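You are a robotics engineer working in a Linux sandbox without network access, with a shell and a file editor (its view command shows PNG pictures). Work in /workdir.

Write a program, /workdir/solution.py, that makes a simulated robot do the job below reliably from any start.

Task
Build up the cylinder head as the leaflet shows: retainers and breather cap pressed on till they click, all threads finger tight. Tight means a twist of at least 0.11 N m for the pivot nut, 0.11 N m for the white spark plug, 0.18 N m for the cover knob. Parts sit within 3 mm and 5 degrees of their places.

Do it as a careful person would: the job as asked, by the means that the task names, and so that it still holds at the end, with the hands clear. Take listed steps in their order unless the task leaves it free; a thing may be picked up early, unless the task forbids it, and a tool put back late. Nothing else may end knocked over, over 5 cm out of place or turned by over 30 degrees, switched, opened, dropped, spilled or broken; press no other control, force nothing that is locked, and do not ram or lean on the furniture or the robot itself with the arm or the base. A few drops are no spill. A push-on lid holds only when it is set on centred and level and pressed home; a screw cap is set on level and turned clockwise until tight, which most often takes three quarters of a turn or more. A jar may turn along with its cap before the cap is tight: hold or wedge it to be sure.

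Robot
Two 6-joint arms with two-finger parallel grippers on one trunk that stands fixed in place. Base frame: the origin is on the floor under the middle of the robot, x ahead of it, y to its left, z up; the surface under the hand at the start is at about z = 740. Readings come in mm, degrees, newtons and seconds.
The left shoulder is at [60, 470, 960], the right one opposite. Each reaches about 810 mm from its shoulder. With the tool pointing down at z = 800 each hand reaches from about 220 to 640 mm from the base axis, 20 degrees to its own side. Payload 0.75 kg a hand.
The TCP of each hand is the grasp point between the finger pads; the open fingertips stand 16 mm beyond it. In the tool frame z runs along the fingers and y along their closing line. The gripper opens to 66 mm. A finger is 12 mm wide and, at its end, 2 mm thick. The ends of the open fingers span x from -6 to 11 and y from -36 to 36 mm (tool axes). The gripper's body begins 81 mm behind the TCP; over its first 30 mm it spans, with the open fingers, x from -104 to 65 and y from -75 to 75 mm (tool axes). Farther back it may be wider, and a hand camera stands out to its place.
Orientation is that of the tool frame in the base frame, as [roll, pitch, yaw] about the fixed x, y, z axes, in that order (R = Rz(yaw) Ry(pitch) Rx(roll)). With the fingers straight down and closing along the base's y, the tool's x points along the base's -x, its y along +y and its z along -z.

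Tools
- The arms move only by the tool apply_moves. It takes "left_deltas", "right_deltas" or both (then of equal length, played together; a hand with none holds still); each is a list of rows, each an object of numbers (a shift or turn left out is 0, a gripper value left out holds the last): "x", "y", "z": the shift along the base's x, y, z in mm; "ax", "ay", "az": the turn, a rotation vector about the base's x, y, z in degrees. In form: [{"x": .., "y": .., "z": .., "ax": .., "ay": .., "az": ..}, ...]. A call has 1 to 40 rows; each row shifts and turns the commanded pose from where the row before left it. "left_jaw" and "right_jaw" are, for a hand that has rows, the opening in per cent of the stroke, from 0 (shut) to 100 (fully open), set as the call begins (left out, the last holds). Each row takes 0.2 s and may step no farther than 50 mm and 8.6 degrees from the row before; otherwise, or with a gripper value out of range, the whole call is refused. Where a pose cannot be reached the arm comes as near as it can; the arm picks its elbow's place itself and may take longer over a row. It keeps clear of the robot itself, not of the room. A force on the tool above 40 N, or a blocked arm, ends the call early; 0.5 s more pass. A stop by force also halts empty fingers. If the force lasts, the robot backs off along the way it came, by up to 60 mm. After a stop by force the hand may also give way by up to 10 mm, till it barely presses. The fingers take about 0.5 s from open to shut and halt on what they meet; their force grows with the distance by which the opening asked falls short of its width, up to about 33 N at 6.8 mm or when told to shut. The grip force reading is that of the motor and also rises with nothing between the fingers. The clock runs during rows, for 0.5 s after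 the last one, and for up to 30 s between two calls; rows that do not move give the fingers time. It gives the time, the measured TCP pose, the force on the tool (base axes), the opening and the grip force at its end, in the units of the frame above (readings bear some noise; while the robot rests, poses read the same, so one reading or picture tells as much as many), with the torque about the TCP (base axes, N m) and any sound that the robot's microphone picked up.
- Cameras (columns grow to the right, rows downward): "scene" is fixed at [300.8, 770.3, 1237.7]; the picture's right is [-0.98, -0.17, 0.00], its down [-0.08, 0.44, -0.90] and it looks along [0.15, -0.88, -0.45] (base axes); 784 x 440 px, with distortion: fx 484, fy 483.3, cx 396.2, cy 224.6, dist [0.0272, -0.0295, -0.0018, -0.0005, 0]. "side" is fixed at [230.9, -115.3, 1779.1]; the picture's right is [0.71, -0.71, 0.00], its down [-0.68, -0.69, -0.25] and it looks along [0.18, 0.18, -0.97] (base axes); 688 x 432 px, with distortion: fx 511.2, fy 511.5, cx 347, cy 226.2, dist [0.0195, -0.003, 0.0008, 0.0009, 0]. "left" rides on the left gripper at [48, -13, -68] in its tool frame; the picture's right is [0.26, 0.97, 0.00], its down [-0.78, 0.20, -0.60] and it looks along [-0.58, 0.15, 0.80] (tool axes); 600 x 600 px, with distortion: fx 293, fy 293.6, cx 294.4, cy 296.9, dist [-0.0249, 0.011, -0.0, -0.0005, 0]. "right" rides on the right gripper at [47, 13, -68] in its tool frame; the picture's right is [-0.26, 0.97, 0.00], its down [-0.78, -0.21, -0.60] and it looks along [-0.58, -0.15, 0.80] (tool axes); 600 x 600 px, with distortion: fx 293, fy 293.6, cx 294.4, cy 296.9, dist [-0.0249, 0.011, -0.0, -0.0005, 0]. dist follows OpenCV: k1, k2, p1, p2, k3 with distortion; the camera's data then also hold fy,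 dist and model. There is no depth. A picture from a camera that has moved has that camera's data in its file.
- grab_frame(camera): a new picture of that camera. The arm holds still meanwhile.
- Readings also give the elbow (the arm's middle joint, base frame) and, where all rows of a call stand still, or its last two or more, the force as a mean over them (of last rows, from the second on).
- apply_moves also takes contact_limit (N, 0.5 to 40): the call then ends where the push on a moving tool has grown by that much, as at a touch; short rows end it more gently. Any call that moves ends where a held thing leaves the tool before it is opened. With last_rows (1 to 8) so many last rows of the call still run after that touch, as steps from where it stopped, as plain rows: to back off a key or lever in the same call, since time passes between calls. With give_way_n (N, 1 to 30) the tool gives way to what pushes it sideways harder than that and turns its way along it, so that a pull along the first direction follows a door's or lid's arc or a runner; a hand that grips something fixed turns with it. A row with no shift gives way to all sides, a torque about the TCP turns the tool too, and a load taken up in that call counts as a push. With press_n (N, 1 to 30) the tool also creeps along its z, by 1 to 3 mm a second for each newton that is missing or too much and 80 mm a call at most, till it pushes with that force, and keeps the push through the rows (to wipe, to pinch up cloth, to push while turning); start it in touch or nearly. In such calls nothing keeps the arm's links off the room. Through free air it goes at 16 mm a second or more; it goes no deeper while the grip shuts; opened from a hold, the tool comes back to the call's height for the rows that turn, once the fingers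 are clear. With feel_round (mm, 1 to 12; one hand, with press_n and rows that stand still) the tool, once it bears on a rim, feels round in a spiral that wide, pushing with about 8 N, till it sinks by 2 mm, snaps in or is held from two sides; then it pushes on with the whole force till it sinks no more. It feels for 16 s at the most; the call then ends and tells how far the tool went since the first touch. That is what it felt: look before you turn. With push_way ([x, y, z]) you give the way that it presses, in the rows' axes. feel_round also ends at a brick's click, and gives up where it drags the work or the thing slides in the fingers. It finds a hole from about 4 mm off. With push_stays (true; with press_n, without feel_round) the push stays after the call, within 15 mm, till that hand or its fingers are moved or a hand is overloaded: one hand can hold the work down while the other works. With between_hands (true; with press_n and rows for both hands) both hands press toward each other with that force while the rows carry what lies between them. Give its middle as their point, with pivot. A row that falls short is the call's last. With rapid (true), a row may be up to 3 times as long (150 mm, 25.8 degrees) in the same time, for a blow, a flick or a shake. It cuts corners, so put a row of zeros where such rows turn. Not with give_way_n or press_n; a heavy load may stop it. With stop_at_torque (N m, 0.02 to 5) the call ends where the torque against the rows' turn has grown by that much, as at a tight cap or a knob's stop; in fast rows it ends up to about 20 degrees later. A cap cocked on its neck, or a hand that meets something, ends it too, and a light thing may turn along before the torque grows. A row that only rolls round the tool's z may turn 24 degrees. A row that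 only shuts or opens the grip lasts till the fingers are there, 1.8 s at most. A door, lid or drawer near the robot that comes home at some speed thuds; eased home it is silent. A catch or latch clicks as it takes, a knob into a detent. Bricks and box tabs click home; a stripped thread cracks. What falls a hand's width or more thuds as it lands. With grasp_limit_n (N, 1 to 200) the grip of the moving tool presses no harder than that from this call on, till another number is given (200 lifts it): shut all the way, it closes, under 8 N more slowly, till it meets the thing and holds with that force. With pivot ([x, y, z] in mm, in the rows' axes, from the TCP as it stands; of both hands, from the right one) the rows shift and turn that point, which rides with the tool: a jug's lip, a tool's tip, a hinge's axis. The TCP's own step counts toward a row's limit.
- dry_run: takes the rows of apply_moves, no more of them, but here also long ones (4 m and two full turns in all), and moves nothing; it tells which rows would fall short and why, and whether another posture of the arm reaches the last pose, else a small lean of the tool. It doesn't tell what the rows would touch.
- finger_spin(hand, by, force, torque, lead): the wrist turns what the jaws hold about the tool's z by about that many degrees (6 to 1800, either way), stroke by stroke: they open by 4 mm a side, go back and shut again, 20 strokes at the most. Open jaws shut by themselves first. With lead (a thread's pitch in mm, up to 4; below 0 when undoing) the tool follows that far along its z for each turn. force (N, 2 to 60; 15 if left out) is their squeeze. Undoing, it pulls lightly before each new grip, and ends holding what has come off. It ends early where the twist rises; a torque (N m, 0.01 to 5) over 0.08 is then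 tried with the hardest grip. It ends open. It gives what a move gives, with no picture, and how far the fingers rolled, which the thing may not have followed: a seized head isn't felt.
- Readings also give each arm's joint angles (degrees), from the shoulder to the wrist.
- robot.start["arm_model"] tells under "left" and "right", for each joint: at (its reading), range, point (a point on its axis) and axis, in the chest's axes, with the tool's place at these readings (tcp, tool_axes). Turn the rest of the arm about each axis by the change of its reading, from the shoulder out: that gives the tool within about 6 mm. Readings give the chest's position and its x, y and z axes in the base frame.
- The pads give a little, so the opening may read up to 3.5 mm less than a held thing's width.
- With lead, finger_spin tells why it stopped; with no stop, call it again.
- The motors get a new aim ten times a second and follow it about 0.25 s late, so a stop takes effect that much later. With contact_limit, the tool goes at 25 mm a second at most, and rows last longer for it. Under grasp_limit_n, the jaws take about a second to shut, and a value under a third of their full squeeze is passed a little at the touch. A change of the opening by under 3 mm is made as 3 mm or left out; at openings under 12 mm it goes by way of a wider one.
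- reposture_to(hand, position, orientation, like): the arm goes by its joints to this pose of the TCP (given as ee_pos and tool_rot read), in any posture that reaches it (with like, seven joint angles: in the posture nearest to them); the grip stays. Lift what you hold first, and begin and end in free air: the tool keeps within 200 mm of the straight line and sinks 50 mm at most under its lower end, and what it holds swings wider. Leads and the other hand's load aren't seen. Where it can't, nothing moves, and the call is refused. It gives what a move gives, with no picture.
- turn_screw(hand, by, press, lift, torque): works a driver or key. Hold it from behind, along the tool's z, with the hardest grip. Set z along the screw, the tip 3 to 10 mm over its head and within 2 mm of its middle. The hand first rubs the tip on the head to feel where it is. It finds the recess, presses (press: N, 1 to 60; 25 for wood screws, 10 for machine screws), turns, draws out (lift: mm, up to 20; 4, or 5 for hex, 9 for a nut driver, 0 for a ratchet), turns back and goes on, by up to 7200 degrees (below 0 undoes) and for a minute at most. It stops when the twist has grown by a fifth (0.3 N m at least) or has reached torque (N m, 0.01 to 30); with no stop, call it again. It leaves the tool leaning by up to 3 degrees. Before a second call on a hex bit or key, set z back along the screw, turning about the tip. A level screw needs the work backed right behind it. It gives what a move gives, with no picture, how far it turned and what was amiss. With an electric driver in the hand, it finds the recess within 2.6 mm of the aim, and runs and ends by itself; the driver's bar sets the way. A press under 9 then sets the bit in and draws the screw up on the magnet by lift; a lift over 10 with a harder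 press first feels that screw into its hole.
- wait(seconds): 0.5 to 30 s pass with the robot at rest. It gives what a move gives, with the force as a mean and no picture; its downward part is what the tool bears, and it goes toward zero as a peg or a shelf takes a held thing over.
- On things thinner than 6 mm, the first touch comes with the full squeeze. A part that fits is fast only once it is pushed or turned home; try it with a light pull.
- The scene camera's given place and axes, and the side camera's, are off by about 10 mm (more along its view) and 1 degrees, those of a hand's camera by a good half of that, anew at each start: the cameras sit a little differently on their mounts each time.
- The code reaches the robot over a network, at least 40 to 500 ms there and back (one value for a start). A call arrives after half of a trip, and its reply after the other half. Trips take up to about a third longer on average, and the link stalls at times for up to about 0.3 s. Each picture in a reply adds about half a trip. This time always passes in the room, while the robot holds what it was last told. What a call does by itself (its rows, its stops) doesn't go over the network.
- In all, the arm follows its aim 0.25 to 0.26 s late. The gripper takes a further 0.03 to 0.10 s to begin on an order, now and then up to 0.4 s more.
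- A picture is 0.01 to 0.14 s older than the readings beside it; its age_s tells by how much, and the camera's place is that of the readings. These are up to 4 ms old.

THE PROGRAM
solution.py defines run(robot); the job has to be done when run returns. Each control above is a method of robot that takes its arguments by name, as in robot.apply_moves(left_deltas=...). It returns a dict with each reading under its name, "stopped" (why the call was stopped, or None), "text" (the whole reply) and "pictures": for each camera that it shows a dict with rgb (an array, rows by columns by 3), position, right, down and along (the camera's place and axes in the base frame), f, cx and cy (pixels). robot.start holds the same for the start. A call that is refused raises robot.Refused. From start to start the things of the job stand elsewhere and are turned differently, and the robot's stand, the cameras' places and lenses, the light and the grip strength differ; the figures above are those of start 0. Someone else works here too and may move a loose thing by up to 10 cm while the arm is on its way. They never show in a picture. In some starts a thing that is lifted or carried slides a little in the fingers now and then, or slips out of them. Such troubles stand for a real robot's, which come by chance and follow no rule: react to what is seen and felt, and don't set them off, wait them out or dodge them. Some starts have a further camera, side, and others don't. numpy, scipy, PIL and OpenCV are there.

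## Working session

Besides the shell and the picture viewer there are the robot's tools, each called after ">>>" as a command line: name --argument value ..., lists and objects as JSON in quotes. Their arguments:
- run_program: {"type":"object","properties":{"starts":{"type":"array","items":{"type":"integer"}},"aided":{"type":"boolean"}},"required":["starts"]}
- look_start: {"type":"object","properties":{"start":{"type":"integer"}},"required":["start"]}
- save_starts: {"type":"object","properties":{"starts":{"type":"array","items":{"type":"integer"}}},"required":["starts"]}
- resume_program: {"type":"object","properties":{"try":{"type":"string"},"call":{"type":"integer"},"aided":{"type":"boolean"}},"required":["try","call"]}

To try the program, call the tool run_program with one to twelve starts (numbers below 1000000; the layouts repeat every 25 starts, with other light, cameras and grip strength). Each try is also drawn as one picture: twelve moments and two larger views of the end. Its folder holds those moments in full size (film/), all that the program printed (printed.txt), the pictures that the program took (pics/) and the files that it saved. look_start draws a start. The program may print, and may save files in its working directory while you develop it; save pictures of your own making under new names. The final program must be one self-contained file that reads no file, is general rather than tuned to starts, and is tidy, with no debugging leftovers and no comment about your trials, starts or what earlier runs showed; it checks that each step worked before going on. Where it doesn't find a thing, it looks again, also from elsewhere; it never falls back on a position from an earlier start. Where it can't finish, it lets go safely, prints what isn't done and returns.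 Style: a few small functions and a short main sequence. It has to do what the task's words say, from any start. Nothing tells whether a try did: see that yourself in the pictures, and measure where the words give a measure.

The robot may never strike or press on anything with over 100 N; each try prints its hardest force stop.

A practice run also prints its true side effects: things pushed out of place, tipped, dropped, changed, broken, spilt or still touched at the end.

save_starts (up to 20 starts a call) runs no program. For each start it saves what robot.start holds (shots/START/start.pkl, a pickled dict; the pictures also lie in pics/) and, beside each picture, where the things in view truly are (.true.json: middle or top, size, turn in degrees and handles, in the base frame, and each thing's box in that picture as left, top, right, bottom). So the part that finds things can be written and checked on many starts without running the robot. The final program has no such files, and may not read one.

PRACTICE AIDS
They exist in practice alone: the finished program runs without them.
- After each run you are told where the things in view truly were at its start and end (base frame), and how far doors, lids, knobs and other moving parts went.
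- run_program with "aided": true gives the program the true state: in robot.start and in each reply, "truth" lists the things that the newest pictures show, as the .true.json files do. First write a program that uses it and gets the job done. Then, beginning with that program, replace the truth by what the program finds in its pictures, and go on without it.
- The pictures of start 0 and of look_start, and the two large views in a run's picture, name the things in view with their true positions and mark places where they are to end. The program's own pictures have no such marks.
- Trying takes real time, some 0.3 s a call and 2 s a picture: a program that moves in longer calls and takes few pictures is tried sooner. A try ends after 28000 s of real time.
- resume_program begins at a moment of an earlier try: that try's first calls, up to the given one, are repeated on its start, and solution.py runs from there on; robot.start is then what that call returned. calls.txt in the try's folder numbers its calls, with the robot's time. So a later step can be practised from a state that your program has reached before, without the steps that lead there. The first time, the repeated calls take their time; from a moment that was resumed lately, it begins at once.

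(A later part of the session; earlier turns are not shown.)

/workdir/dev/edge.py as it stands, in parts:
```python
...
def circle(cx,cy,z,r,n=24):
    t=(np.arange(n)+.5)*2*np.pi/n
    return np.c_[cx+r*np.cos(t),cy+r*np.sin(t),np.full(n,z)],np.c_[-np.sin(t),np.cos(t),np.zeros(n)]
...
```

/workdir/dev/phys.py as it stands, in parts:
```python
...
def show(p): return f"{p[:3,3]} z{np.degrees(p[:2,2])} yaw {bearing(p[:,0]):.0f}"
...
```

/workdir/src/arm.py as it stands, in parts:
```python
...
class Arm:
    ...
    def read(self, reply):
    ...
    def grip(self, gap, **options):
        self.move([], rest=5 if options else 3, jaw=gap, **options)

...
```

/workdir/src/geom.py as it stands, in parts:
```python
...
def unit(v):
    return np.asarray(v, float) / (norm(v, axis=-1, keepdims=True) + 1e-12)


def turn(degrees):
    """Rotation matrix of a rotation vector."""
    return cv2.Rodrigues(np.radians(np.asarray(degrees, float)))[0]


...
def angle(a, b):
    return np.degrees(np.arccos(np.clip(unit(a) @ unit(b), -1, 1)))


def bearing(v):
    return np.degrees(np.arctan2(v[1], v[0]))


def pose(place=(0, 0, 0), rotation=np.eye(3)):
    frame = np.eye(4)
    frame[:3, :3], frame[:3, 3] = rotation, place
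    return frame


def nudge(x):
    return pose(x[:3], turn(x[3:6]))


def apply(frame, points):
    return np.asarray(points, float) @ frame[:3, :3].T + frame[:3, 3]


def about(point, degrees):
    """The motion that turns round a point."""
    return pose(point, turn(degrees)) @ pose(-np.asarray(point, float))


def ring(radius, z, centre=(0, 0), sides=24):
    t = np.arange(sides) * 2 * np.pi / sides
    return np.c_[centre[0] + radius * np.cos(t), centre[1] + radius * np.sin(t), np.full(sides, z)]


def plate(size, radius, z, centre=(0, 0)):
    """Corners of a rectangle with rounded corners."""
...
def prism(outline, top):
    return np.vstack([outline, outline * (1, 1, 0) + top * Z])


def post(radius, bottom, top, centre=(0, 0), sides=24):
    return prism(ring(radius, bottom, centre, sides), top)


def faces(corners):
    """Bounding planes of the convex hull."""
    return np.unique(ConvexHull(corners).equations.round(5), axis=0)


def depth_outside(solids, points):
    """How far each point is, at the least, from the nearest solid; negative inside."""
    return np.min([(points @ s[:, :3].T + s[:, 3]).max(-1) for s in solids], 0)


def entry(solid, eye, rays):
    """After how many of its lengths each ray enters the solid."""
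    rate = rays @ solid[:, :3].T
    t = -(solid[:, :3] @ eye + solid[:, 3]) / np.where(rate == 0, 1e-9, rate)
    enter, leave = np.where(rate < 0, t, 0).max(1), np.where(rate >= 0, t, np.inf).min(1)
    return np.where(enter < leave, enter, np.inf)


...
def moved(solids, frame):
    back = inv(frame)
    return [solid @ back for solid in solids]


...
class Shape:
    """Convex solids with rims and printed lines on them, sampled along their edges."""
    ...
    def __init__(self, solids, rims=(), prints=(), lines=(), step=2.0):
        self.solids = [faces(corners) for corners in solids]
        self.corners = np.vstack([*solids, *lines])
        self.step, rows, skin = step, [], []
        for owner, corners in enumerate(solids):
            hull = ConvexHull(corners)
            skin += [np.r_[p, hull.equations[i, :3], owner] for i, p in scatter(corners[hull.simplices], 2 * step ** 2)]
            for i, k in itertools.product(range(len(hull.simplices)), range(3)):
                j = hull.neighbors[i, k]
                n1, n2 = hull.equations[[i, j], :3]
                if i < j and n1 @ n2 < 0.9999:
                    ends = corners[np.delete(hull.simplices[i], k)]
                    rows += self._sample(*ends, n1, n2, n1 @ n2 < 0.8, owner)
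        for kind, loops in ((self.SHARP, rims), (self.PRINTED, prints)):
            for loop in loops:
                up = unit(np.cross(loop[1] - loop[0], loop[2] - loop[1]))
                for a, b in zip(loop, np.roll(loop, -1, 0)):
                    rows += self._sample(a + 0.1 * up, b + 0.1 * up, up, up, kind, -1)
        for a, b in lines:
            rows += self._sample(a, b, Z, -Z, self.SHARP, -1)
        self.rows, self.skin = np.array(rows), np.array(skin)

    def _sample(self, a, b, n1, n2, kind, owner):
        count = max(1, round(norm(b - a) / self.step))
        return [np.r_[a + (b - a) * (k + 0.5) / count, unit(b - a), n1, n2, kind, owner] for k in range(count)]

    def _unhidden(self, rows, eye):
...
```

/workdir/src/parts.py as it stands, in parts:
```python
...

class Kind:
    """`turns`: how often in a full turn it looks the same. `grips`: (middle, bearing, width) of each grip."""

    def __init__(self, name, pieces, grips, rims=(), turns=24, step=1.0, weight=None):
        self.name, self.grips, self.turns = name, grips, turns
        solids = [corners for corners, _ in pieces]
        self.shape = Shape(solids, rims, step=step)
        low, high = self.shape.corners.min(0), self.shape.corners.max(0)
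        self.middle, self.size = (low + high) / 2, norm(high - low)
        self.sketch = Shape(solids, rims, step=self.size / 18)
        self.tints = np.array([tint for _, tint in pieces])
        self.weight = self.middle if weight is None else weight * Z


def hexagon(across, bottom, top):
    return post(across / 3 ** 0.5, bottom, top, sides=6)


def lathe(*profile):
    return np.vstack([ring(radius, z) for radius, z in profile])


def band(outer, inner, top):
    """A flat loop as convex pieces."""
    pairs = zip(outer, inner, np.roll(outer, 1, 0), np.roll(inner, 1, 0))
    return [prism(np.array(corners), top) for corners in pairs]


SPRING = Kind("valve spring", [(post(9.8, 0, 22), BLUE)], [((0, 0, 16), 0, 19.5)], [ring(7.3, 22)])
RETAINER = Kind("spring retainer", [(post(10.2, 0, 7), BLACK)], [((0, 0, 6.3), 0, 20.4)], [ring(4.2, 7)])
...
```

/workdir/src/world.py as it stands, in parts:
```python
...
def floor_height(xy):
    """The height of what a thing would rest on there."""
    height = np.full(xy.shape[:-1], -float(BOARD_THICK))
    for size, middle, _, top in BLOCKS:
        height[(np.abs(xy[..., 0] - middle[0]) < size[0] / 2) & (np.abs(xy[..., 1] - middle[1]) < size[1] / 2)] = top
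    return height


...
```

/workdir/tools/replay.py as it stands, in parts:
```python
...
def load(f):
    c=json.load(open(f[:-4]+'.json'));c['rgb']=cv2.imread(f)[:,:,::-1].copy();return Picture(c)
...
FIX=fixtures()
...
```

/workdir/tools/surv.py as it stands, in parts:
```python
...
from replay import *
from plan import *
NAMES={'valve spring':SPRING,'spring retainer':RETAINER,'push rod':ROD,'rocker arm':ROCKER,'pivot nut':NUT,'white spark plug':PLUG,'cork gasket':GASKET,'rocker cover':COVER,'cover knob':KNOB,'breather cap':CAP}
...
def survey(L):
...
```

View /workdir/v/b.png

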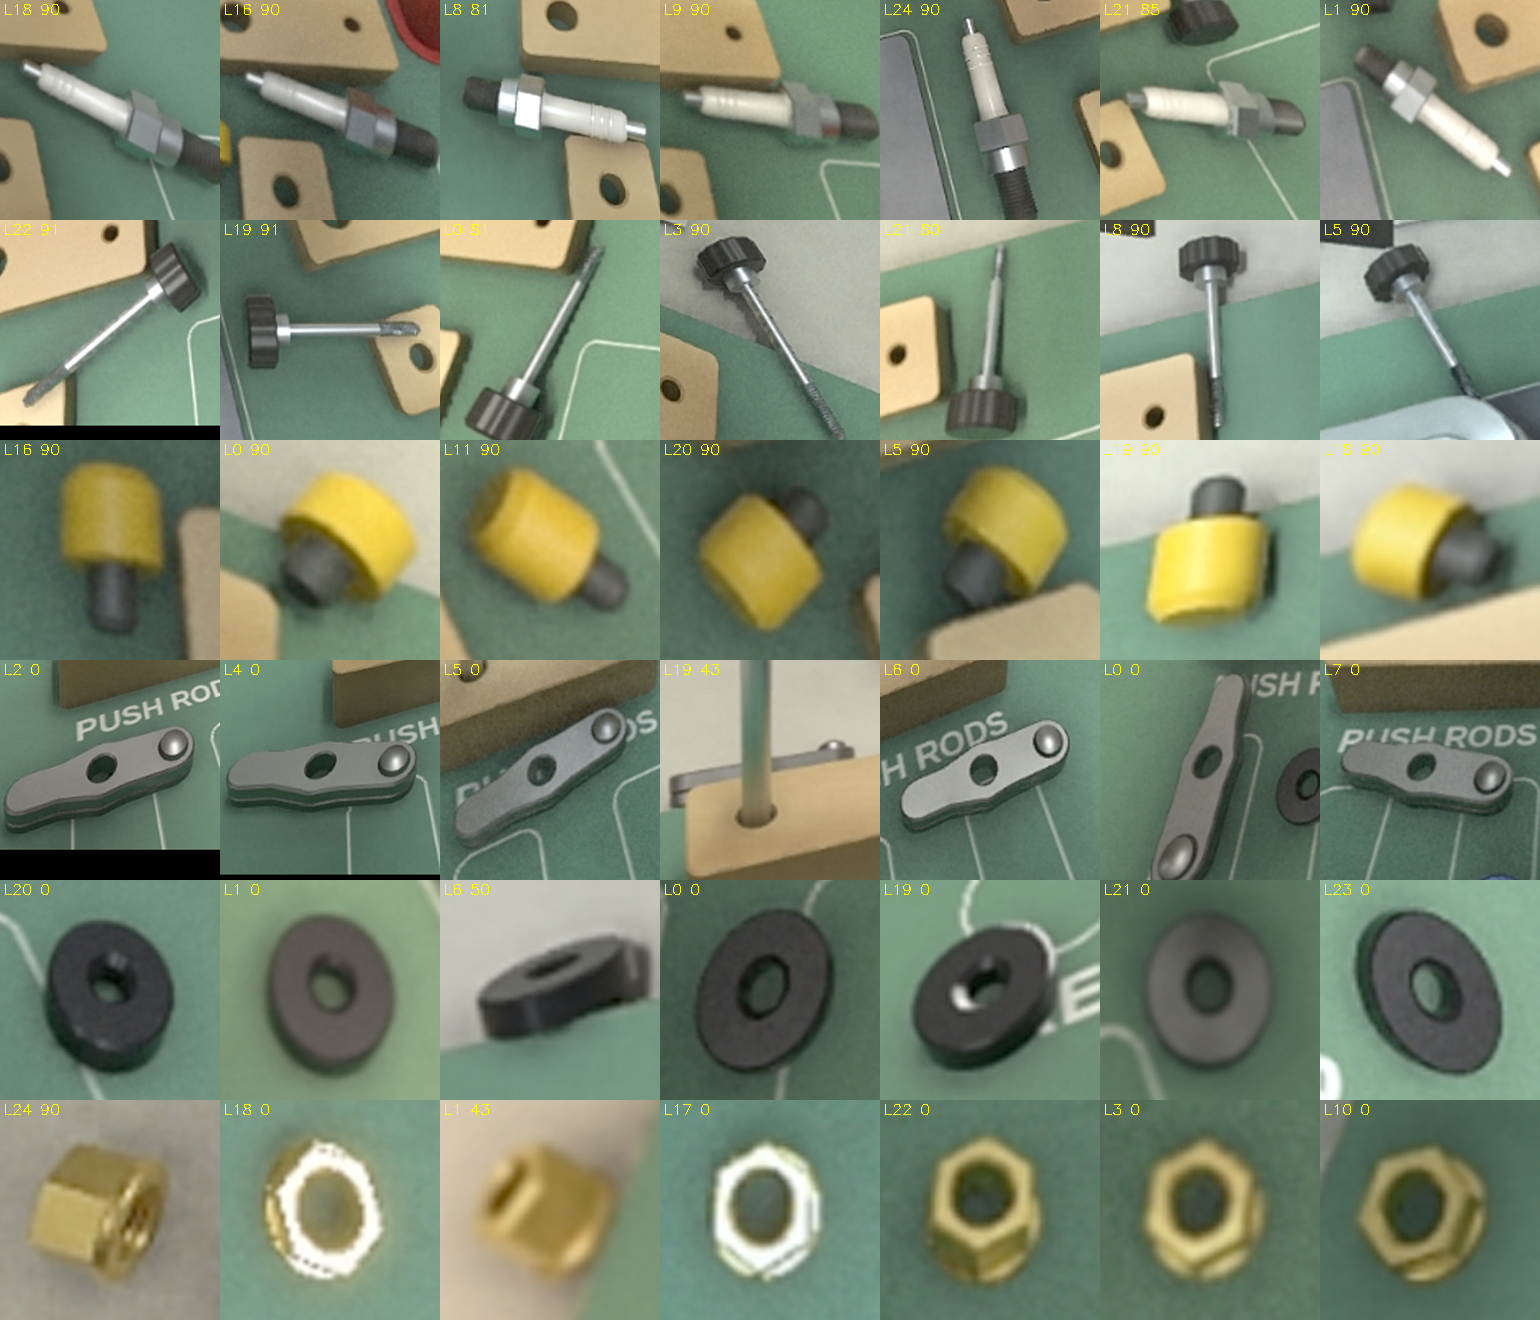

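```bash
cd /workdir; cat > src/find.py <<'EOF'
from parts import *

# ---------------------------------------------------------------- finding things

BOARD_COLOUR = np.float32([0.5, 0.72, 0.637])
SHEET = pose((0, 0, -BOARD_THICK), np.c_[-Y, (0.5, 0, 0.866), (-0.866, 0, 0.5)])
SHEET_REDS = np.vstack([ring(9, 0, (-36, 66), 8), ring(8, 0, (83, 147), 8), ring(16, 0, (121, 55), 12)])
SHEET_EDGES = Shape([prism(plate((420, 300), 0, -2, (0, 152)), 0)], [plate((69, 67), 0, 0, (121, 48))], step=4)


def rays_of(picture):
    height, width = picture.rgb.shape[:2]
    grid = np.float32(np.mgrid[1.5:width:4, 1.5:height:4].T)
    matrix = np.vstack([np.c_[np.diag(picture.focal), picture.centre], Z])
    flat = cv2.undistortPoints(grid.reshape(-1, 1, 2), matrix, picture.dist)[:, 0]
    return np.c_[flat, np.ones(len(flat))] @ picture.pose[:3, :3].T, grid.shape[:2]


def depth_map(picture, solids):
    rays, size = rays_of(picture)
    depth = np.min([entry(solid, picture.pose[:3, 3], rays) for solid in solids], 0).clip(0, 3000)
    spots = picture.pose[:3, 3] + rays * depth[:, None]
    return (cv2.resize(np.float32(a).reshape(*size, -1), picture.rgb.shape[1::-1]) for a in (depth, spots))


def log_colour(picture, board):
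    """Colour in logarithms, balanced on the board's green."""
    rgb = cv2.GaussianBlur(np.float32(picture.rgb), (0, 0), 1) + 4
    green = rgb[..., 1] > 1.2 * rgb[..., 0]
    green &= board if (green & board).sum() > 500 else green
    return np.log(rgb * BOARD_COLOUR / (np.median(rgb[green], 0) if green.any() else 150 * BOARD_COLOUR))


def study(picture, solids):
    """Note, for each pixel, how far off the known things are and how much it looks like each of the parts' colours."""
    picture.depth, spots = depth_map(picture, solids + moved(picture.blind, picture.pose))
    board = np.abs(spots[..., 2]) < 0.01
    table = (np.abs(spots[..., 2] + BOARD_THICK) < 0.01) & (np.abs(spots[..., :2] - (30, 0)) < (260, 520)).all(2)
    colour = log_colour(picture, board)
    red, blue = colour[..., 0] - colour[..., 1], colour[..., 2] - colour[..., 1]
    odd = colour - board[..., None] * np.log(BOARD_COLOUR)
    off_hue = np.hypot(odd[..., 0] - odd[..., 1], odd[..., 2] - odd[..., 1])
    bare, light = board | table, 0
    for blur, spread in ((75, 1.0), (37, 0.3), (25, 0.15)):
        weight = np.float32(bare * np.exp(-(off_hue / 0.12) ** 2 - ((odd[..., 1] - light) / spread) ** 2))
        total, count = (cv2.blur(cv2.blur(a, (blur, blur)), (blur, blur)) for a in (weight * odd[..., 1], weight))
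        light = (total + 0.01 * light) / (count + 0.01)
    shade = colour[..., 1] - light
    maps = [cv2.dilate((blue - 0.2) / 0.1, np.ones((3, 3))), np.minimum((-blue - 0.3) / 0.12, (0.6 - red) / 0.1),
            (red - 0.5) / 0.2, bare * np.minimum((-shade - 0.65) / 0.25, (red + 0.25) / 0.08),
            bare * np.minimum((shade - np.where(board, -0.2, 0.03)) / 0.1, (0.22 - np.hypot(red, blue)) / 0.08),
            bare * np.maximum(np.maximum(off_hue / 0.12, np.abs(odd[..., 1] - light) / 0.17) - 1, -0.6)]
    picture.tints = np.clip(maps, -1, 1).astype(np.float32)


def hide(picture, solids):
    """Take what these solids cover out of a studied picture."""
    depth, _ = depth_map(picture, solids)
    covered = cv2.dilate(np.uint8(depth < picture.depth), np.ones((3, 3))) > 0
    picture.depth = np.minimum(picture.depth, depth)
    picture.tints[:, covered] = np.minimum(picture.tints[:, covered], 0)


def spot(picture, points):
    """Pixels of points in the camera's frame, their rows and columns, and whether nothing known hides them."""
    uv = picture.pixels(points)
    u, v = (np.clip(np.rint(uv[..., k]).astype(int), 0, picture.rgb.shape[1 - k] - 1) for k in (0, 1))
    inside = (np.abs(uv[..., 0] - u) < 1) & (np.abs(uv[..., 1] - v) < 1) & (points[..., 2] > 15)
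    return uv, v, u, inside & (points[..., 2] < picture.depth[v, u] + 4)


def find_leaflet(pictures):
    """The pose of the leaflet's foot, from its red drawings; None where they don't show."""
    frames = np.array([pose((x, y, 0), turn(yaw * Z)) for x in range(140, 271, 10) for y in range(-200, 201, 10) for yaw in range(-18, 19, 3)])
    score = 0
    for picture in pictures:
        _, v, u, seen = spot(picture, placed(inv(picture.pose) @ frames @ SHEET, SHEET_REDS))
        score = score + (seen * picture.tints[RED, v, u]).mean(1)

    def place(x):
        return frames[score.argmax()] @ nudge((8 * x[0], 8 * x[1], 0, 0, 0, 3 * x[2]))

    x, _, _ = fit([(p, SHEET_EDGES) for p in pictures], lambda x: [inv(p.pose) @ place(x) @ SHEET for p in pictures], np.zeros(3), (14, 8, 4))
    return place(x) if score.max() > 0.4 else None


def placed(frames, points):
    return points @ frames[:, :3, :3].transpose(0, 2, 1) + frames[:, None, :3, 3]


def resting(kind, places, turns):
    """Poses with the part's middle over each place, set down on what is there, and by how much each would rock."""
    frames = np.tile(np.eye(4), (len(places), 1, 1))
    frames[:, :3, :3] = turns
    frames[:, :3, 3] = np.c_[places, np.zeros(len(places))] - turns @ kind.middle
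    points = placed(frames, kind.sketch.hull)
    gap = points[..., 2] - floor_height(points)
    frames[:, 2, 3] -= gap.min(1)
    gap -= gap.min(1, keepdims=True)
    lever = points[..., :2] - placed(frames, kind.weight[None])[..., :2]
    rock = np.max([np.where(lever @ way[:2] > -1, gap, 99).min(1) for way in ring(1, 0, sides=6)], 0)
    return frames, rock


def likeness(picture, kind, frames, blur):
    """For each pose the evidence in a picture, from -1 to 1, and how much of the part would show."""
    views, skin, rows = inv(picture.pose) @ frames, kind.sketch.skin, kind.sketch.rows
    eyes = inv(views)[:, :3, 3]

    def facing(points, normals):
        return eyes @ normals.T - (points * normals).sum(1)

    def mean(values, weights):
        return np.bincount(n, values * weights, len(frames)) / (np.bincount(n, weights, len(frames)) + 1e-9)

    area = facing(skin[:, :3], skin[:, 3:6])
    n, k = np.nonzero(area > 0)
    _, v, u, seen = spot(picture, placed(views, skin[:, :3])[n, k])
    colour, shown = (mean(seen * a, area[n, k]) for a in (picture.tints[kind.tints[skin[k, 6].astype(int)], v, u], 1))
    f1, f2 = (facing(rows[:, :3], rows[:, i:i + 3]) > 0 for i in (6, 9))
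    n, k = np.nonzero((f1 != f2) | (f1 & (rows[:, 12] != Shape.SMOOTH)))
    points, ways = np.einsum("nij,nkj->kni", views[n, :3, :3], rows[k, :6].reshape(-1, 2, 3))
    uv, _, _, seen = spot(picture, points + views[n, :3, 3])
    miss = picture.misfit(uv, picture.pixels(points + ways + views[n, :3, 3]) - uv)
    scale = 1.5 + blur * picture.focal[0] / views[n, 2, 3].clip(30)
    return (colour + mean(seen * (1 - 2 * np.minimum(miss / scale, 1)), rows[k, 14])) / 2, shown


def evidence(pictures, kind, frames, blur):
    """Mean likeness over the pictures, in which the nearer count more."""
    total, weight = 0, 0.15
    for picture in pictures:
        near = 150 / np.maximum(norm(frames[:, :3, 3] - picture.pose[:3, 3], axis=1), 120)
        like, shown = likeness(picture, kind, frames, blur)
        total, weight = total + near * like, weight + near * shown
    return total / weight


def sightings(pictures, kind, middle, reach):
    """Places round a middle where the part's main colour gathers, best first."""
    step = max(2, kind.size / 30)
    grid = np.dstack(np.meshgrid(*[np.arange(m - r, m + r + 1, step) for m, r in zip(middle, reach)]))
    points = np.dstack([grid, floor_height(grid) + kind.breadth / 2])
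    total, count = 0, 0.4
    for picture in pictures:
        _, v, u, seen = spot(picture, apply(inv(picture.pose), points))
        total, count = total + seen * picture.tints[kind.tint, v, u], count + seen
    vote = cv2.GaussianBlur(np.float32(total / count), (0, 0), kind.size / 10 / step)
    peaks = (vote >= cv2.dilate(vote, np.ones((int(0.6 * kind.size / step),) * 2))) & (vote > -0.3) & (cv2.dilate(np.float32(total), np.ones((5, 5))) > 0.3)
    return grid[peaks][np.argsort(-vote[peaks])]


def best_views(pictures, point, count=3):
    def worth(picture):
        points = apply(inv(picture.pose), point + ring(12, 3, sides=8))
        return spot(picture, points)[3].mean() / norm(points[0])

    return [picture for picture in sorted(pictures, key=worth, reverse=True)[:count] if worth(picture) > 0]


def match(pictures, kind, place):
    """The evidence for the part lying about there, and its likeliest pose."""
    pictures = best_views(pictures, np.r_[place, floor_height(place) + 5])
    rng, count = np.random.default_rng(0), 600
    turns = Rotation.from_rotvec(rng.uniform(0, 2 * np.pi, (count, 1)) * Z) * Rotation.from_matrix(rng.choice(kind.rests, count))
    places, tilt = place + rng.normal(0, kind.size / 12, (count, 2)), rng.choice((0, 0, 0.15, 0.5), (count, 1))
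    turns = Rotation.from_rotvec(rng.normal(size=(count, 3)) * tilt) * turns
    for stage, blur in enumerate(np.geomspace(kind.size / 10, 0.8, 8)):
        frames, rock = resting(kind, places, turns.as_matrix())
        score = evidence(pictures, kind, frames, blur) - np.minimum(rock / (25 + 10 * blur), 0.12)
        if stage > 1 and score.max() < -0.1:
            break
        order = []
        for k in np.argsort(-score)[:250]:
            if len(order) < 30 and (frames[order, :3, :3] @ kind.long @ (frames[k, :3, :3] @ kind.long) > 0.8).sum() < 8:
                order.append(k)
        kin = np.r_[order, rng.choice(order, 220)]
        shake = rng.normal(size=(len(kin), 5)) * rng.choice((0, 0.3, 1), (len(kin), 5)) * blur * (np.arange(len(kin)) >= len(order))[:, None]
        places, turns = places[kin] + 0.7 * shake[:, :2], Rotation.from_rotvec(shake[:, 2:] * 3 / kind.size) * turns[kin]
    return score.max(), frames[score.argmax()]


def refit(kind, frame, pictures, spread=(2, 2, 1, 4, 4, 5), windows=(6, 4, 2, 2)):
    """A pose near `frame` fitted to the pictures' edges, and the share of them that were found."""
    def place(x):
        return pose(x[:3] * spread[:3]) @ about(apply(frame, kind.middle), x[3:] * spread[3:]) @ frame

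    x, _, share = fit([(p, kind.shape) for p in pictures], lambda x: [inv(p.pose) @ place(x) for p in pictures], np.zeros(6), windows)
    return place(x), share
EOF
python3 - <<'EOF'
s=open('/workdir/src/geom.py').read()
s=s.replace('''        self.rows, self.skin = np.array(rows), np.array(skin)
''','''        self.rows, self.skin = (self._bare(np.array(found)) for found in (rows, skin))
''')
s=s.replace('''        return [np.r_[a + (b - a) * (k + 0.5) / count, unit(b - a), n1, n2, kind, owner] for k in range(count)]
''','''        return [np.r_[a + (b - a) * (k + 0.5) / count, unit(b - a), n1, n2, kind, norm(b - a) / count, owner] for k in range(count)]

    def _bare(self, rows):
        """Leave out what lies within or against another of the solids."""
        for owner, solid in enumerate(self.solids):
            rows = rows[(rows[:, -1] == owner) | (depth_outside([solid], rows[:, :3]) > 0.01)] if len(rows) else rows
        return rows
''')
open('/workdir/src/geom.py','w').write(s)
s=open('/workdir/src/find.py').read().replace('rows[k, 14]','rows[k, 13]').replace('kind.sketch.hull','kind.hull');open('/workdir/src/find.py','w').write(s)
s=open('/workdir/src/parts.py').read()
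s=s[:s.index('class Kind')]+'''UPRIGHT, FLIPPED, LYING, ON_EDGE = (turn(v) for v in (0 * X, 180 * X, 90 * X, -90 * X))


class Kind:
    """`turns`: how often in a full turn it looks the same. `grips`: (middle, bearing, width) of each grip."""

    def __init__(self, name, tint, pieces, rests, grips, rims=(), turns=24, step=1.0, weight=None):
        self.name, self.tint, self.rests, self.grips, self.turns = name, tint, rests, grips, turns
        solids = [corners for corners, _ in pieces]
        self.shape = Shape(solids, rims, step=step)
        low, high = self.shape.corners.min(0), self.shape.corners.max(0)
        self.middle, self.size, self.breadth = (low + high) / 2, norm(high - low), min(high - low)
        self.long = X if turns < 3 else Z
        self.sketch = Shape(solids, rims, step=min(self.size, 2.5 * self.breadth + 15) / 12)
        self.hull = np.vstack([self.sketch.skin[:, :3], self.shape.corners[ConvexHull(self.shape.corners).vertices][::1 + (turns > 6)]])
        self.tints = np.array([tint for _, tint in pieces])
        self.weight = self.middle if weight is None else weight * Z


'''+s[s.index('def hexagon'):s.index('SPRING =')]+'''SPRING = Kind("valve spring", BLUE, [(post(9.8, 0, 22), BLUE)], [UPRIGHT, LYING], [((0, 0, 16), 0, 19.5)], [ring(7.3, 22)])
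RETAINER = Kind("spring retainer", BLACK, [(post(10.2, 0, 7), BLACK)], [UPRIGHT, UPRIGHT, LYING], [((0, 0, 6.3), 0, 20.4)], [ring(3.8, 7)])
ROD = Kind("push rod", STEEL, [(lathe((1, 0), (2.6, 0.8), (3.5, 2.5), (3.5, 91.5), (2.6, 93.2), (1, 94)), STEEL)], [LYING], [((0, 0, 85), 0, 7)])
ROCKER = Kind("rocker arm", STEEL, [(prism(np.vstack([ring(7.7, 0, (24, 0)), ring(8.7, 0), ring(5.5, 0, (-22, 0))]), 10), STEEL),
                             (post(5, 10, 12.5, (24, 0)), STEEL)], [UPRIGHT, UPRIGHT, LYING, ON_EDGE, FLIPPED],
              [((9, 0, 6.5), heading, 16.6) for heading in (0, 180)], [ring(4.5, 10)], turns=1)
NUT = Kind("pivot nut", YELLOW, [(hexagon(13, 1.5, 13), YELLOW), (post(8, 0, 1.5), YELLOW)], [UPRIGHT, FLIPPED, LYING],
           [((0, 0, 8.5), 0, 13)], [ring(4.5, 13), ring(4.5, 0)[::-1]], turns=6)
PLUG = Kind("spark plug", STEEL, [(post(7, 0, 16), BLACK), (post(8.5, 16, 24), STEEL), (hexagon(21, 24, 34), STEEL),
                           (post(6.2, 34, 70), WHITE), (post(2.5, 70, 77), STEEL)], [LYING], [((0, 0, 46), 0, 12.4)], turns=6, weight=28)
GASKET = Kind("gasket", YELLOW, [(piece, YELLOW) for piece in band(plate((98, 94), 18, 0), plate((80, 76), 9, 0), 4)], [UPRIGHT],
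              [((x, y, 6.3), heading, 9) for x in range(-28, 29, 14) for y in (-42.5, 42.5) for heading in (0, 180)], turns=2, step=2)
COVER = Kind("rocker cover", RED, [(prism(plate((98, 94), 18, 0), 4), RED), (prism(plate((82, 78), 11, 4), 52), RED),
                              (prism(plate((67, 35), 8, 52, (7, 0)), 65), RED)], [UPRIGHT],
             [((0, 0, 60), heading, 35) for heading in (0, 180)], [ring(3.5, 65), ring(4.7, 65, (28, 0))], turns=1, step=2)
KNOB = Kind("cover knob", BLACK, [(post(3, 0, 56), STEEL), (post(6.5, 56, 62), STEEL), (post(13.3, 62, 76), BLACK)], [LYING], [((0, 0, 69), 0, 26)], weight=50)
CAP = Kind("breather cap", YELLOW, [(post(4.4, 0, 9), BLACK), (post(9, 9, 24), YELLOW)], [LYING, LYING, FLIPPED], [((0, 0, 17), 0, 18)], weight=16)
'''
open('/workdir/src/parts.py','w').write(s)
s=open('/workdir/tools/surv.py').read().replace('from plan import *','from find import *');open('/workdir/tools/surv.py','w').write(s)
EOF
cat > tools/f1.py <<'EOF'
import sys; sys.path[:0]=['/workdir/tools']
from surv import *
BASE=FIX.solids+[faces(TABLE)]
def prepared(L):
    P,T=survey(L)
    for p in P: study(p,BASE)
    leaf=find_leaflet(P)
    if leaf is not None:
        for p in P: study(p,BASE+moved(SHEET_EDGES.solids,leaf@SHEET))
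    return P,T,leaf
if __name__=='__main__':
  for L in map(int,sys.argv[1:]):
    t=time.time();P,T,leaf=prepared(L);print(L,'leaf',None if leaf is None else (leaf[:2,3],bearing(leaf[:,0])),[(t['c'][:2],t['yaw']+90) for t in T if 'leaflet' in t['name']],time.time()-t)
    for name,kind in NAMES.items():
        if kind in(ROD,GASKET): continue
        t0=time.time();S=sightings(P,kind,(30,0),(240,450));o=[]
        for s in S[:6]:
            sc,f=match(P,kind,s);c=apply(f,kind.middle);t=min((t for t in T if t['name'] in NAMES),key=lambda t:norm(t['c']-c))
            o.append(f"{sc:.2f}"+(f"*{norm(t['c']-c):.1f}/{angle(f[:3,2],Z):.0f}:{t['tilt']}" if t['name']==name and norm(t['c']-c)<25 else f"({t['name'].split()[-1][:4]})" if norm(t['c']-c)<40 else f"({c[0]:.0f},{c[1]:.0f})"))
        print('  ',name,len(S),*o,f'{time.time()-t0:.1f}s')
EOF
python3 tools/f1.py 18 24
```

```text
18 leaf (array([ 200.58, -102.48]), np.float64(-6.836284062730481)) [(array([ 297., -113.]), -8.0)] 2.9988293647766113
   valve spring 3 0.48*0.5/178:0 0.52*0.8/0:0 -0.18(-15,53) 1.1s
   spring retainer 103 0.30(-36,-409) 0.21(-68,-400) 0.23(-73,-395) 0.21(-68,-401) 0.18(-68,-399) 0.25(-73,-393) 1.3s
   rocker arm 46 0.24(-31,-395) 0.33(-62,-304) 0.30(-61,-305) 0.29(-63,-304) 0.33(plug) 0.03(spri) 1.9s
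   pivot nut 18 0.33(cap) 0.48*1.3/3:0 0.32*0.9/2:0 -0.00(82,-151) -0.30(77,-208) -0.20(-100,-121) 1.9s
   white spark plug 36 -0.03(-40,-400) -0.09(-83,-299) 0.26*1.0/90:90 -0.08(knob) -0.11(arm) -0.11(spri) 2.0s
   rocker cover 1 0.31*0.8/1:0 0.4s
   cover knob 9 0.13(-48,-399) 0.17(-89,-336) 0.11*7.5/66:100 -0.17(rod) -0.12(arm) -0.23(reta) 1.2s
   breather cap 14 0.24*1.6/91:90 0.10(nut) -0.08(nut) -0.19(83,-146) -0.24(-107,-128) -0.30(plug) 1.3s
24 leaf (array([174.28,  -0.27]), np.float64(-0.3245699721579052)) [] 2.79491925239563
   valve spring 3 0.31*1.4/88:90 0.61*0.5/178:0 -0.19(-12,53) 1.2s
   spring retainer 38 0.22(93,-332) 0.23(86,-332) 0.20(94,-333) 0.22(94,-327) 0.21(94,-329) 0.20(78,-338) 1.7s
   rocker arm 98 0.18(77,-335) 0.17(cove) 0.17(78,-335) 0.18(cove) 0.17(cove) 0.17(cove) 2.3s
   pivot nut 25 0.33(cap) 0.48*1.2/2:0 0.40*2.0/92:90 0.02(82,-151) -0.19(-102,-123) -0.28(79,-205) 1.4s
   white spark plug 30 -0.14(cove) -0.06(258,-215) -0.03(261,191) -0.11(arm) 0.33*1.3/90:90 0.02(spri) 2.0s
   rocker cover 1 0.29*1.6/0:0 0.5s
   cover knob 7 0.11(cove) 0.06(150,-107) 0.03(221,-189) -0.02(reta) -0.11(reta) -0.10(plug) 1.4s
   breather cap 19 0.34*0.9/89:90 0.24(nut) 0.16(nut) -0.18(81,-149) -0.28(77,-204) -0.24(-108,-126) 1.0s
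```

```bash
cd /workdir; python3 - <<'EOF'
s=open('/workdir/src/find.py').read()
s=s.replace('''    return grid[peaks][np.argsort(-vote[peaks])]
''','''    found = []
    for place in grid[peaks][np.argsort(-vote[peaks])]:
        if all(norm(place - other) > 0.4 * kind.size for other in found):
            found.append(place)
    return found
''')
open('/workdir/src/find.py','w').write(s)
EOF
cat > tools/f2.py <<'EOF'
import sys; sys.path[:0]=['/workdir/tools']
from f1 import *
INV={v:k for k,v in NAMES.items()}
out={}
for L in map(int,sys.argv[2:]):
    t0=time.time();P,T,leaf=prepared(L);o=[];F=[]
    for kind,f in((GASKET,pose((-75,-165,8))),(ROD,pose((80,150,0))),(ROD,pose((80,200,0)))):
        for p in P: hide(p,moved(kind.shape.solids,f))
    for kind,n in((COVER,1),(SPRING,2),(CAP,1),(NUT,2),(PLUG,1),(KNOB,1),(ROCKER,2),(RETAINER,2)):
        R=sorted((match(P,kind,s) for s in sightings(P,kind,(30,0),(240,450))[:7]),key=lambda r:-r[0]);got=[];w=INV[kind].split()[-1][:4]
        for sc,f in R:
            c=apply(f,kind.middle)
            if any(norm(c-g)<kind.breadth for g in got): continue
            t=min((t for t in T if t['name'] in NAMES),key=lambda t:norm(t['c']-c));ok=t['name']==INV[kind] and norm(t['c']-c)<25
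            if len(got)==n: w+=f" [{sc:.2f}{'!!' if ok else ''}]";break
            got.append(c);a=angle(f[:3,2],Z);da=min(abs(a-t['tilt']),abs(180-a-t['tilt']) if kind in(SPRING,RETAINER) else 999)
            bad=norm(t['c']-c)>3 or da>10
            if kind.turns==1 and t['tilt']<30: dy=(bearing(f[:,0])-t['yaw']-90+180)%360-180;bad|=abs(dy)>8
            w+=f" {sc:.2f}"+((f"?{norm(t['c']-c):.1f}/{a:.0f}:{t['tilt']}"+(f"/y{dy:.0f}" if kind.turns==1 and t['tilt']<30 else '') if bad else '') if ok else f"XX({t['name'].split()[-1][:4]})" if norm(t['c']-c)<40 else f"XX({c[0]:.0f},{c[1]:.0f})")
            F.append((kind.name,f,sc,ok and not bad,t))
            for p in P: hide(p,moved(kind.shape.solids,f))
        o.append(w)
    out[L]=F,leaf;print(L,'leaf',None if leaf is None else np.r_[leaf[:2,3],bearing(leaf[:,0])].round(),' | '.join(o),f'{time.time()-t0:.0f}s',flush=True)
pickle.dump(out,open(f'/workdir/v/found{sys.argv[1]}.pkl','wb'))
EOF
export OMP_NUM_THREADS=1 OPENBLAS_NUM_THREADS=1; (python3 tools/f2.py A 0 1 2 3 4 5 6 7 8 9 10 11 > v/fa.txt 2>&1 &  python3 tools/f2.py B 13 15 16 17 18 19 20 21 22 23 24 > v/fb.txt 2>&1; wait); cat v/fa.txt v/fb.txt
```

```text
0 leaf [216.  16.   1.] cove 0.32?1.8/1:0/y180 | spri 0.55 0.41 | cap 0.31XX(nut) [0.22!!] | nut 0.27?1.0/177:0 0.26XX(cap) [0.15!!] | plug 0.09XX(269,212) [0.09!!] | knob 0.19XX(cove) [0.05] | arm 0.55 0.52 [0.28] | reta 0.54 0.41XX(-32,-310) [0.39] 17s
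1 leaf [212.  57.  -4.] cove 0.24 | spri 0.53 0.51 | cap 0.38 [0.12] | nut 0.44?1.5/176:0 0.37?2.1/155:43 [-0.01] | plug 0.16 [0.07] | knob 0.16XX(-31,-209) [0.06!!] | arm 0.52 0.39 [0.29] | reta 0.56 0.48 [0.41] 17s
2 leaf [213.  22.   2.] cove 0.29 | spri 0.54 0.52 [-0.17] | cap 0.37XX(nut) [0.35] | nut 0.48 0.33XX(cap) [0.04] | plug 0.08?3.1/89:90 [0.05] | knob 0.18XX(cove) [0.11] | arm 0.62 0.51 [0.23] | reta 0.62 0.57 [0.23] 17s
3 leaf [173.  -1.   1.] cove 0.24 | spri 0.57 0.47 [-0.23] | cap 0.21XX(nut) [0.19!!] | nut 0.47?0.6/178:0 0.36XX(cap) [0.04] | plug 0.08 [0.02] | knob 0.30XX(-24,-258) [0.11] | arm 0.60 0.33?3.9/159:23/y174 [0.30] | reta 0.54 0.51 [0.34] 18s
4 leaf [200.  57.   5.] cove 0.33 | spri 0.54 0.52 [-0.25] | cap 0.37 [0.36] | nut 0.54?1.9/12:0 0.31 [0.05] | plug 0.10XX(278,256) [0.06] | knob 0.12?23.3/149:105 [0.03] | arm 0.66 0.55 [0.25] | reta 0.53XX(-22,-409) 0.53 [0.35] 17s
5 leaf [175.  -0.  -0.] cove 0.28 | spri 0.57 0.46 [-0.17] | cap 0.21 [0.15] | nut 0.50 0.47 [0.02] | plug -0.02?10.9/98:90 [-0.03] | knob 0.13XX(29,-360) [0.10] | arm 0.63 0.59 [0.34] | reta 0.51XX(78,-319) 0.40 [0.38] 17s
6 leaf [ 189. -103.    4.] cove 0.33 | spri 0.60 0.42 [-0.19] | cap 0.33XX(nut) [0.23!!] | nut 0.45 0.36XX(cap) [0.07] | plug 0.11 [-0.04] | knob 0.17XX(-19,-403) [0.01] | arm 0.59 0.58 [0.29] | reta 0.62XX(-19,-421) 0.56XX(-9,-414) [0.53!!] 17s
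7 leaf [210.  -3.  -6.] cove 0.28?2.3/5:9/y-180 | spri 0.48 0.41 | cap 0.22 [0.20] | nut 0.46 0.44 [0.06] | plug 0.24XX(reta) [0.23!!] | knob 0.17XX(145,-347) [0.14] | arm 0.58 0.41 [0.36] | reta 0.51 0.24XX(134,-399) [0.20] 17s
8 leaf [181.  94.   1.] cove 0.31 | spri 0.52 0.48 | cap 0.28 [0.14] | nut 0.38 0.10 [0.08] | plug 0.29 [0.01] | knob 0.25XX(-48,-388) [0.07] | arm 0.47 0.42?3.2/159:21/y-3 [0.26] | reta 0.43XX(-46,-400) 0.41 [0.29] 16s
9 leaf [196. 149. -11.] cove 0.28 | spri 0.48 0.46 | cap 0.25XX(nut) [0.23!!] | nut 0.40 0.36XX(cap) [0.02] | plug 0.18 [-0.07] | knob 0.17XX(cove) [-0.05!!] | arm 0.62 0.51 [0.30] | reta 0.54 0.48XX(-45,-351) [0.41!!] 17s
10 leaf [202. -40.   7.] cove 0.24?3.8/0:0/y3 | spri 0.56 0.32 | cap 0.40?8.8/87:90 [0.39] | nut 0.51 0.31 [0.07] | plug 0.06XX(arm) [-0.06!!] | knob 0.14XX(cove) [0.01] | arm 0.62 0.44?1.8/176:0/y-3 [0.24] | reta 0.34 0.32 [0.27] 15s
11 leaf [174.  -0.  -0.] cove 0.33 | spri 0.49 0.40 | cap 0.41 [0.11] | nut 0.48?0.9/178:0 0.41?2.3/166:0 [0.04] | plug 0.09 [0.04] | knob 0.09XX(cove) [0.02] | arm 0.56 0.52 [0.46] | reta 0.50 0.24XX(plug) [0.21] 17s
13 leaf [198.  27.   6.] cove 0.30 | spri 0.48 0.47 [-0.29] | cap 0.37 [0.21] | nut 0.45?1.0/177:0 0.44 [0.03] | plug 0.14 [0.01] | knob 0.15 [0.12] | arm 0.64 0.63 [0.37] | reta 0.56 0.43XX(-16,-279) [0.40!!] 17s
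15 leaf [218.  -1.   2.] cove 0.32 | spri 0.51 0.49 | cap 0.21 [0.18] | nut 0.46 0.17?1.5/178:0 [0.01] | plug 0.24 [0.07] | knob 0.18XX(92,29) [0.02] | arm 0.43?1.0/174:0/y4 0.29?5.5/163:19/y4 [0.17] | reta 0.47 0.43XX(120,-373) [0.35!!] 17s
16 leaf [199.  66.  -2.] cove 0.29 | spri 0.49 0.47 [-0.25] | cap 0.30 [0.09] | nut 0.48 0.43 [0.01] | plug 0.17 [0.14] | knob 0.06XX(269,258) [0.05] | arm 0.57 0.35XX(256,282) [0.32!!] | reta 0.46 0.43 [0.40] 18s
17 leaf [218.  81. -10.] cove 0.24?2.2/1:0/y177 | spri 0.52 0.16 [0.05] | cap 0.22 [0.08] | nut 0.44 0.28?1.1/177:0 [0.04] | plug 0.08 [0.06] | knob 0.20XX(knob) [0.14] | arm 0.57 0.37 [0.26] | reta 0.53 0.48 [0.40] 17s
18 leaf [ 201. -102.   -7.] cove 0.31 | spri 0.52 0.48 [-0.18] | cap 0.24 [0.10] | nut 0.48 0.32 [0.04] | plug 0.26 [0.02] | knob 0.11?7.5/66:100 [0.04] | arm 0.61 0.44 [0.20] | reta 0.46 0.40XX(-59,-411) [0.37] 16s
19 leaf [206. -89.   6.] cove 0.24 | spri 0.54 0.44 | cap 0.37XX(nut) [0.34] | nut 0.46 0.35XX(cap) [0.03] | plug 0.02XX(253,79) [-0.03] | knob 0.18XX(cove) [0.12] | arm 0.60 0.27XX(228,123) [0.23] | reta 0.60 0.37 [0.23] 17s
20 leaf [217.  40.   6.] cove 0.27 | spri 0.53 0.49 [-0.13] | cap 0.33 [0.20] | nut 0.52 0.49 [0.05] | plug -0.05XX(plug) [-0.10] | knob 0.06XX(cove) [-0.04] | arm 0.55 0.51?1.6/162:0/y-1 [0.24] | reta 0.53 0.53 [0.18] 18s
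21 leaf [202.  51. -13.] cove 0.28 | spri 0.48 0.14 | cap 0.30 [0.01] | nut 0.42?1.1/180:0 0.25 [0.03] | plug 0.21 [-0.01] | knob 0.04?4.0/81:80 [-0.04] | arm 0.63 0.52?2.6/176:0/y-1 [0.28] | reta 0.51XX(-14,-433) 0.39 [0.35!!] 16s
22 leaf [201.  84.   6.] cove 0.32 | spri 0.54 0.53 [-0.24] | cap 0.25 [0.13] | nut 0.52 0.26?1.2/178:0 [0.04] | plug 0.06XX(265,290) [0.03] | knob 0.20XX(177,-292) [0.15] | arm 0.39 0.38?4.1/0:0/y179 [0.19] | reta 0.51 0.38XX(183,-281) [0.25] 17s
23 leaf [214.  -3.  -8.] cove 0.12?2.3/2:0/y89 | spri 0.54 0.53 [-0.28] | cap 0.34?8.3/148:90 [0.23] | nut 0.48 0.23 [0.19] | plug 0.15 [0.11] | knob 0.09XX(-74,-323) [-0.07!!] | arm 0.60 0.48 [0.37] | reta 0.52 0.28XX(-145,-332) [0.18] 17s
24 leaf [174.  -0.  -0.] cove 0.29 | spri 0.61 0.35 [-0.19] | cap 0.34 [0.24] | nut 0.48 0.40 [0.08] | plug 0.33 [-0.03] | knob 0.15XX(95,-336) [0.13] | arm 0.59 0.36XX(254,-220) [0.33] | reta 0.61 0.60XX(103,-336) [0.56!!] 17s
```

```bash
cd /workdir; cat > tools/f3.py <<'EOF'
import sys; sys.path[:0]=['/workdir/tools']
from surv import *
KINDS={k.name:k for k in NAMES.values()}
FOUND={**pickle.load(open('/workdir/v/foundA.pkl','rb')),**pickle.load(open('/workdir/v/foundB.pkl','rb'))}
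def crop(p,c,r,size=300,shape=None,f=None):
    c=apply(inv(p.pose),c);uv=p.pixels(c);s=size/2/(r*293/c[2])
    M=np.array([[-s,0,size/2+uv[0]*s],[0,-s,size/2+uv[1]*s]]);im=cv2.warpAffine(p.rgb[:,:,::-1].copy(),M,(size,size),flags=cv2.INTER_CUBIC);im=np.uint8(255*(im/255.)**.7)
    if shape:
        for u,v in p.outline(shape,inv(p.pose)@f)[1]@M[:,:2].T+M[:,2]: cv2.circle(im,(int(u*16),int(v*16)),10,(255,0,255) if shape is not COVER.shape else (255,255,0),-1,cv2.LINE_AA,4)
    return im
def nearest(P,c):
    return sorted((p for p in P if p.shows(apply(inv(p.pose),c+ring(25,0,sides=8))).all()),key=lambda p:norm(p.pose[:3,3]-c))
if __name__=='__main__':
    ims=[]
    for a in sys.argv[1:]:
        L,n=a.split(':');L=int(L);P,T=survey(L);name,f,sc,ok,t=[e for e in FOUND[L][0] if n in e[0]][0];k=KINDS[name];c=apply(f,k.middle);N=nearest(P,c)
        f,sh=refit(k,f,N[:3])
        for p in N[:2]: ims.append(crop(p,c,k.size*.6,380,k.shape,f));cv2.putText(ims[-1],f'{a} {sh:.2f}',(3,14),0,.5,(0,255,255))
    ims+=[ims[0]*0]*(-len(ims)%4);cv2.imwrite('/workdir/v/b.png',np.vstack([np.hstack(ims[k:k+4]) for k in range(0,len(ims),4)]))
EOF
python3 tools/f3.py 18:rocker\ c 4:rocker\ c 24:plug 21:knob 11:cap 4:arm
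```

```text
(no output)
```

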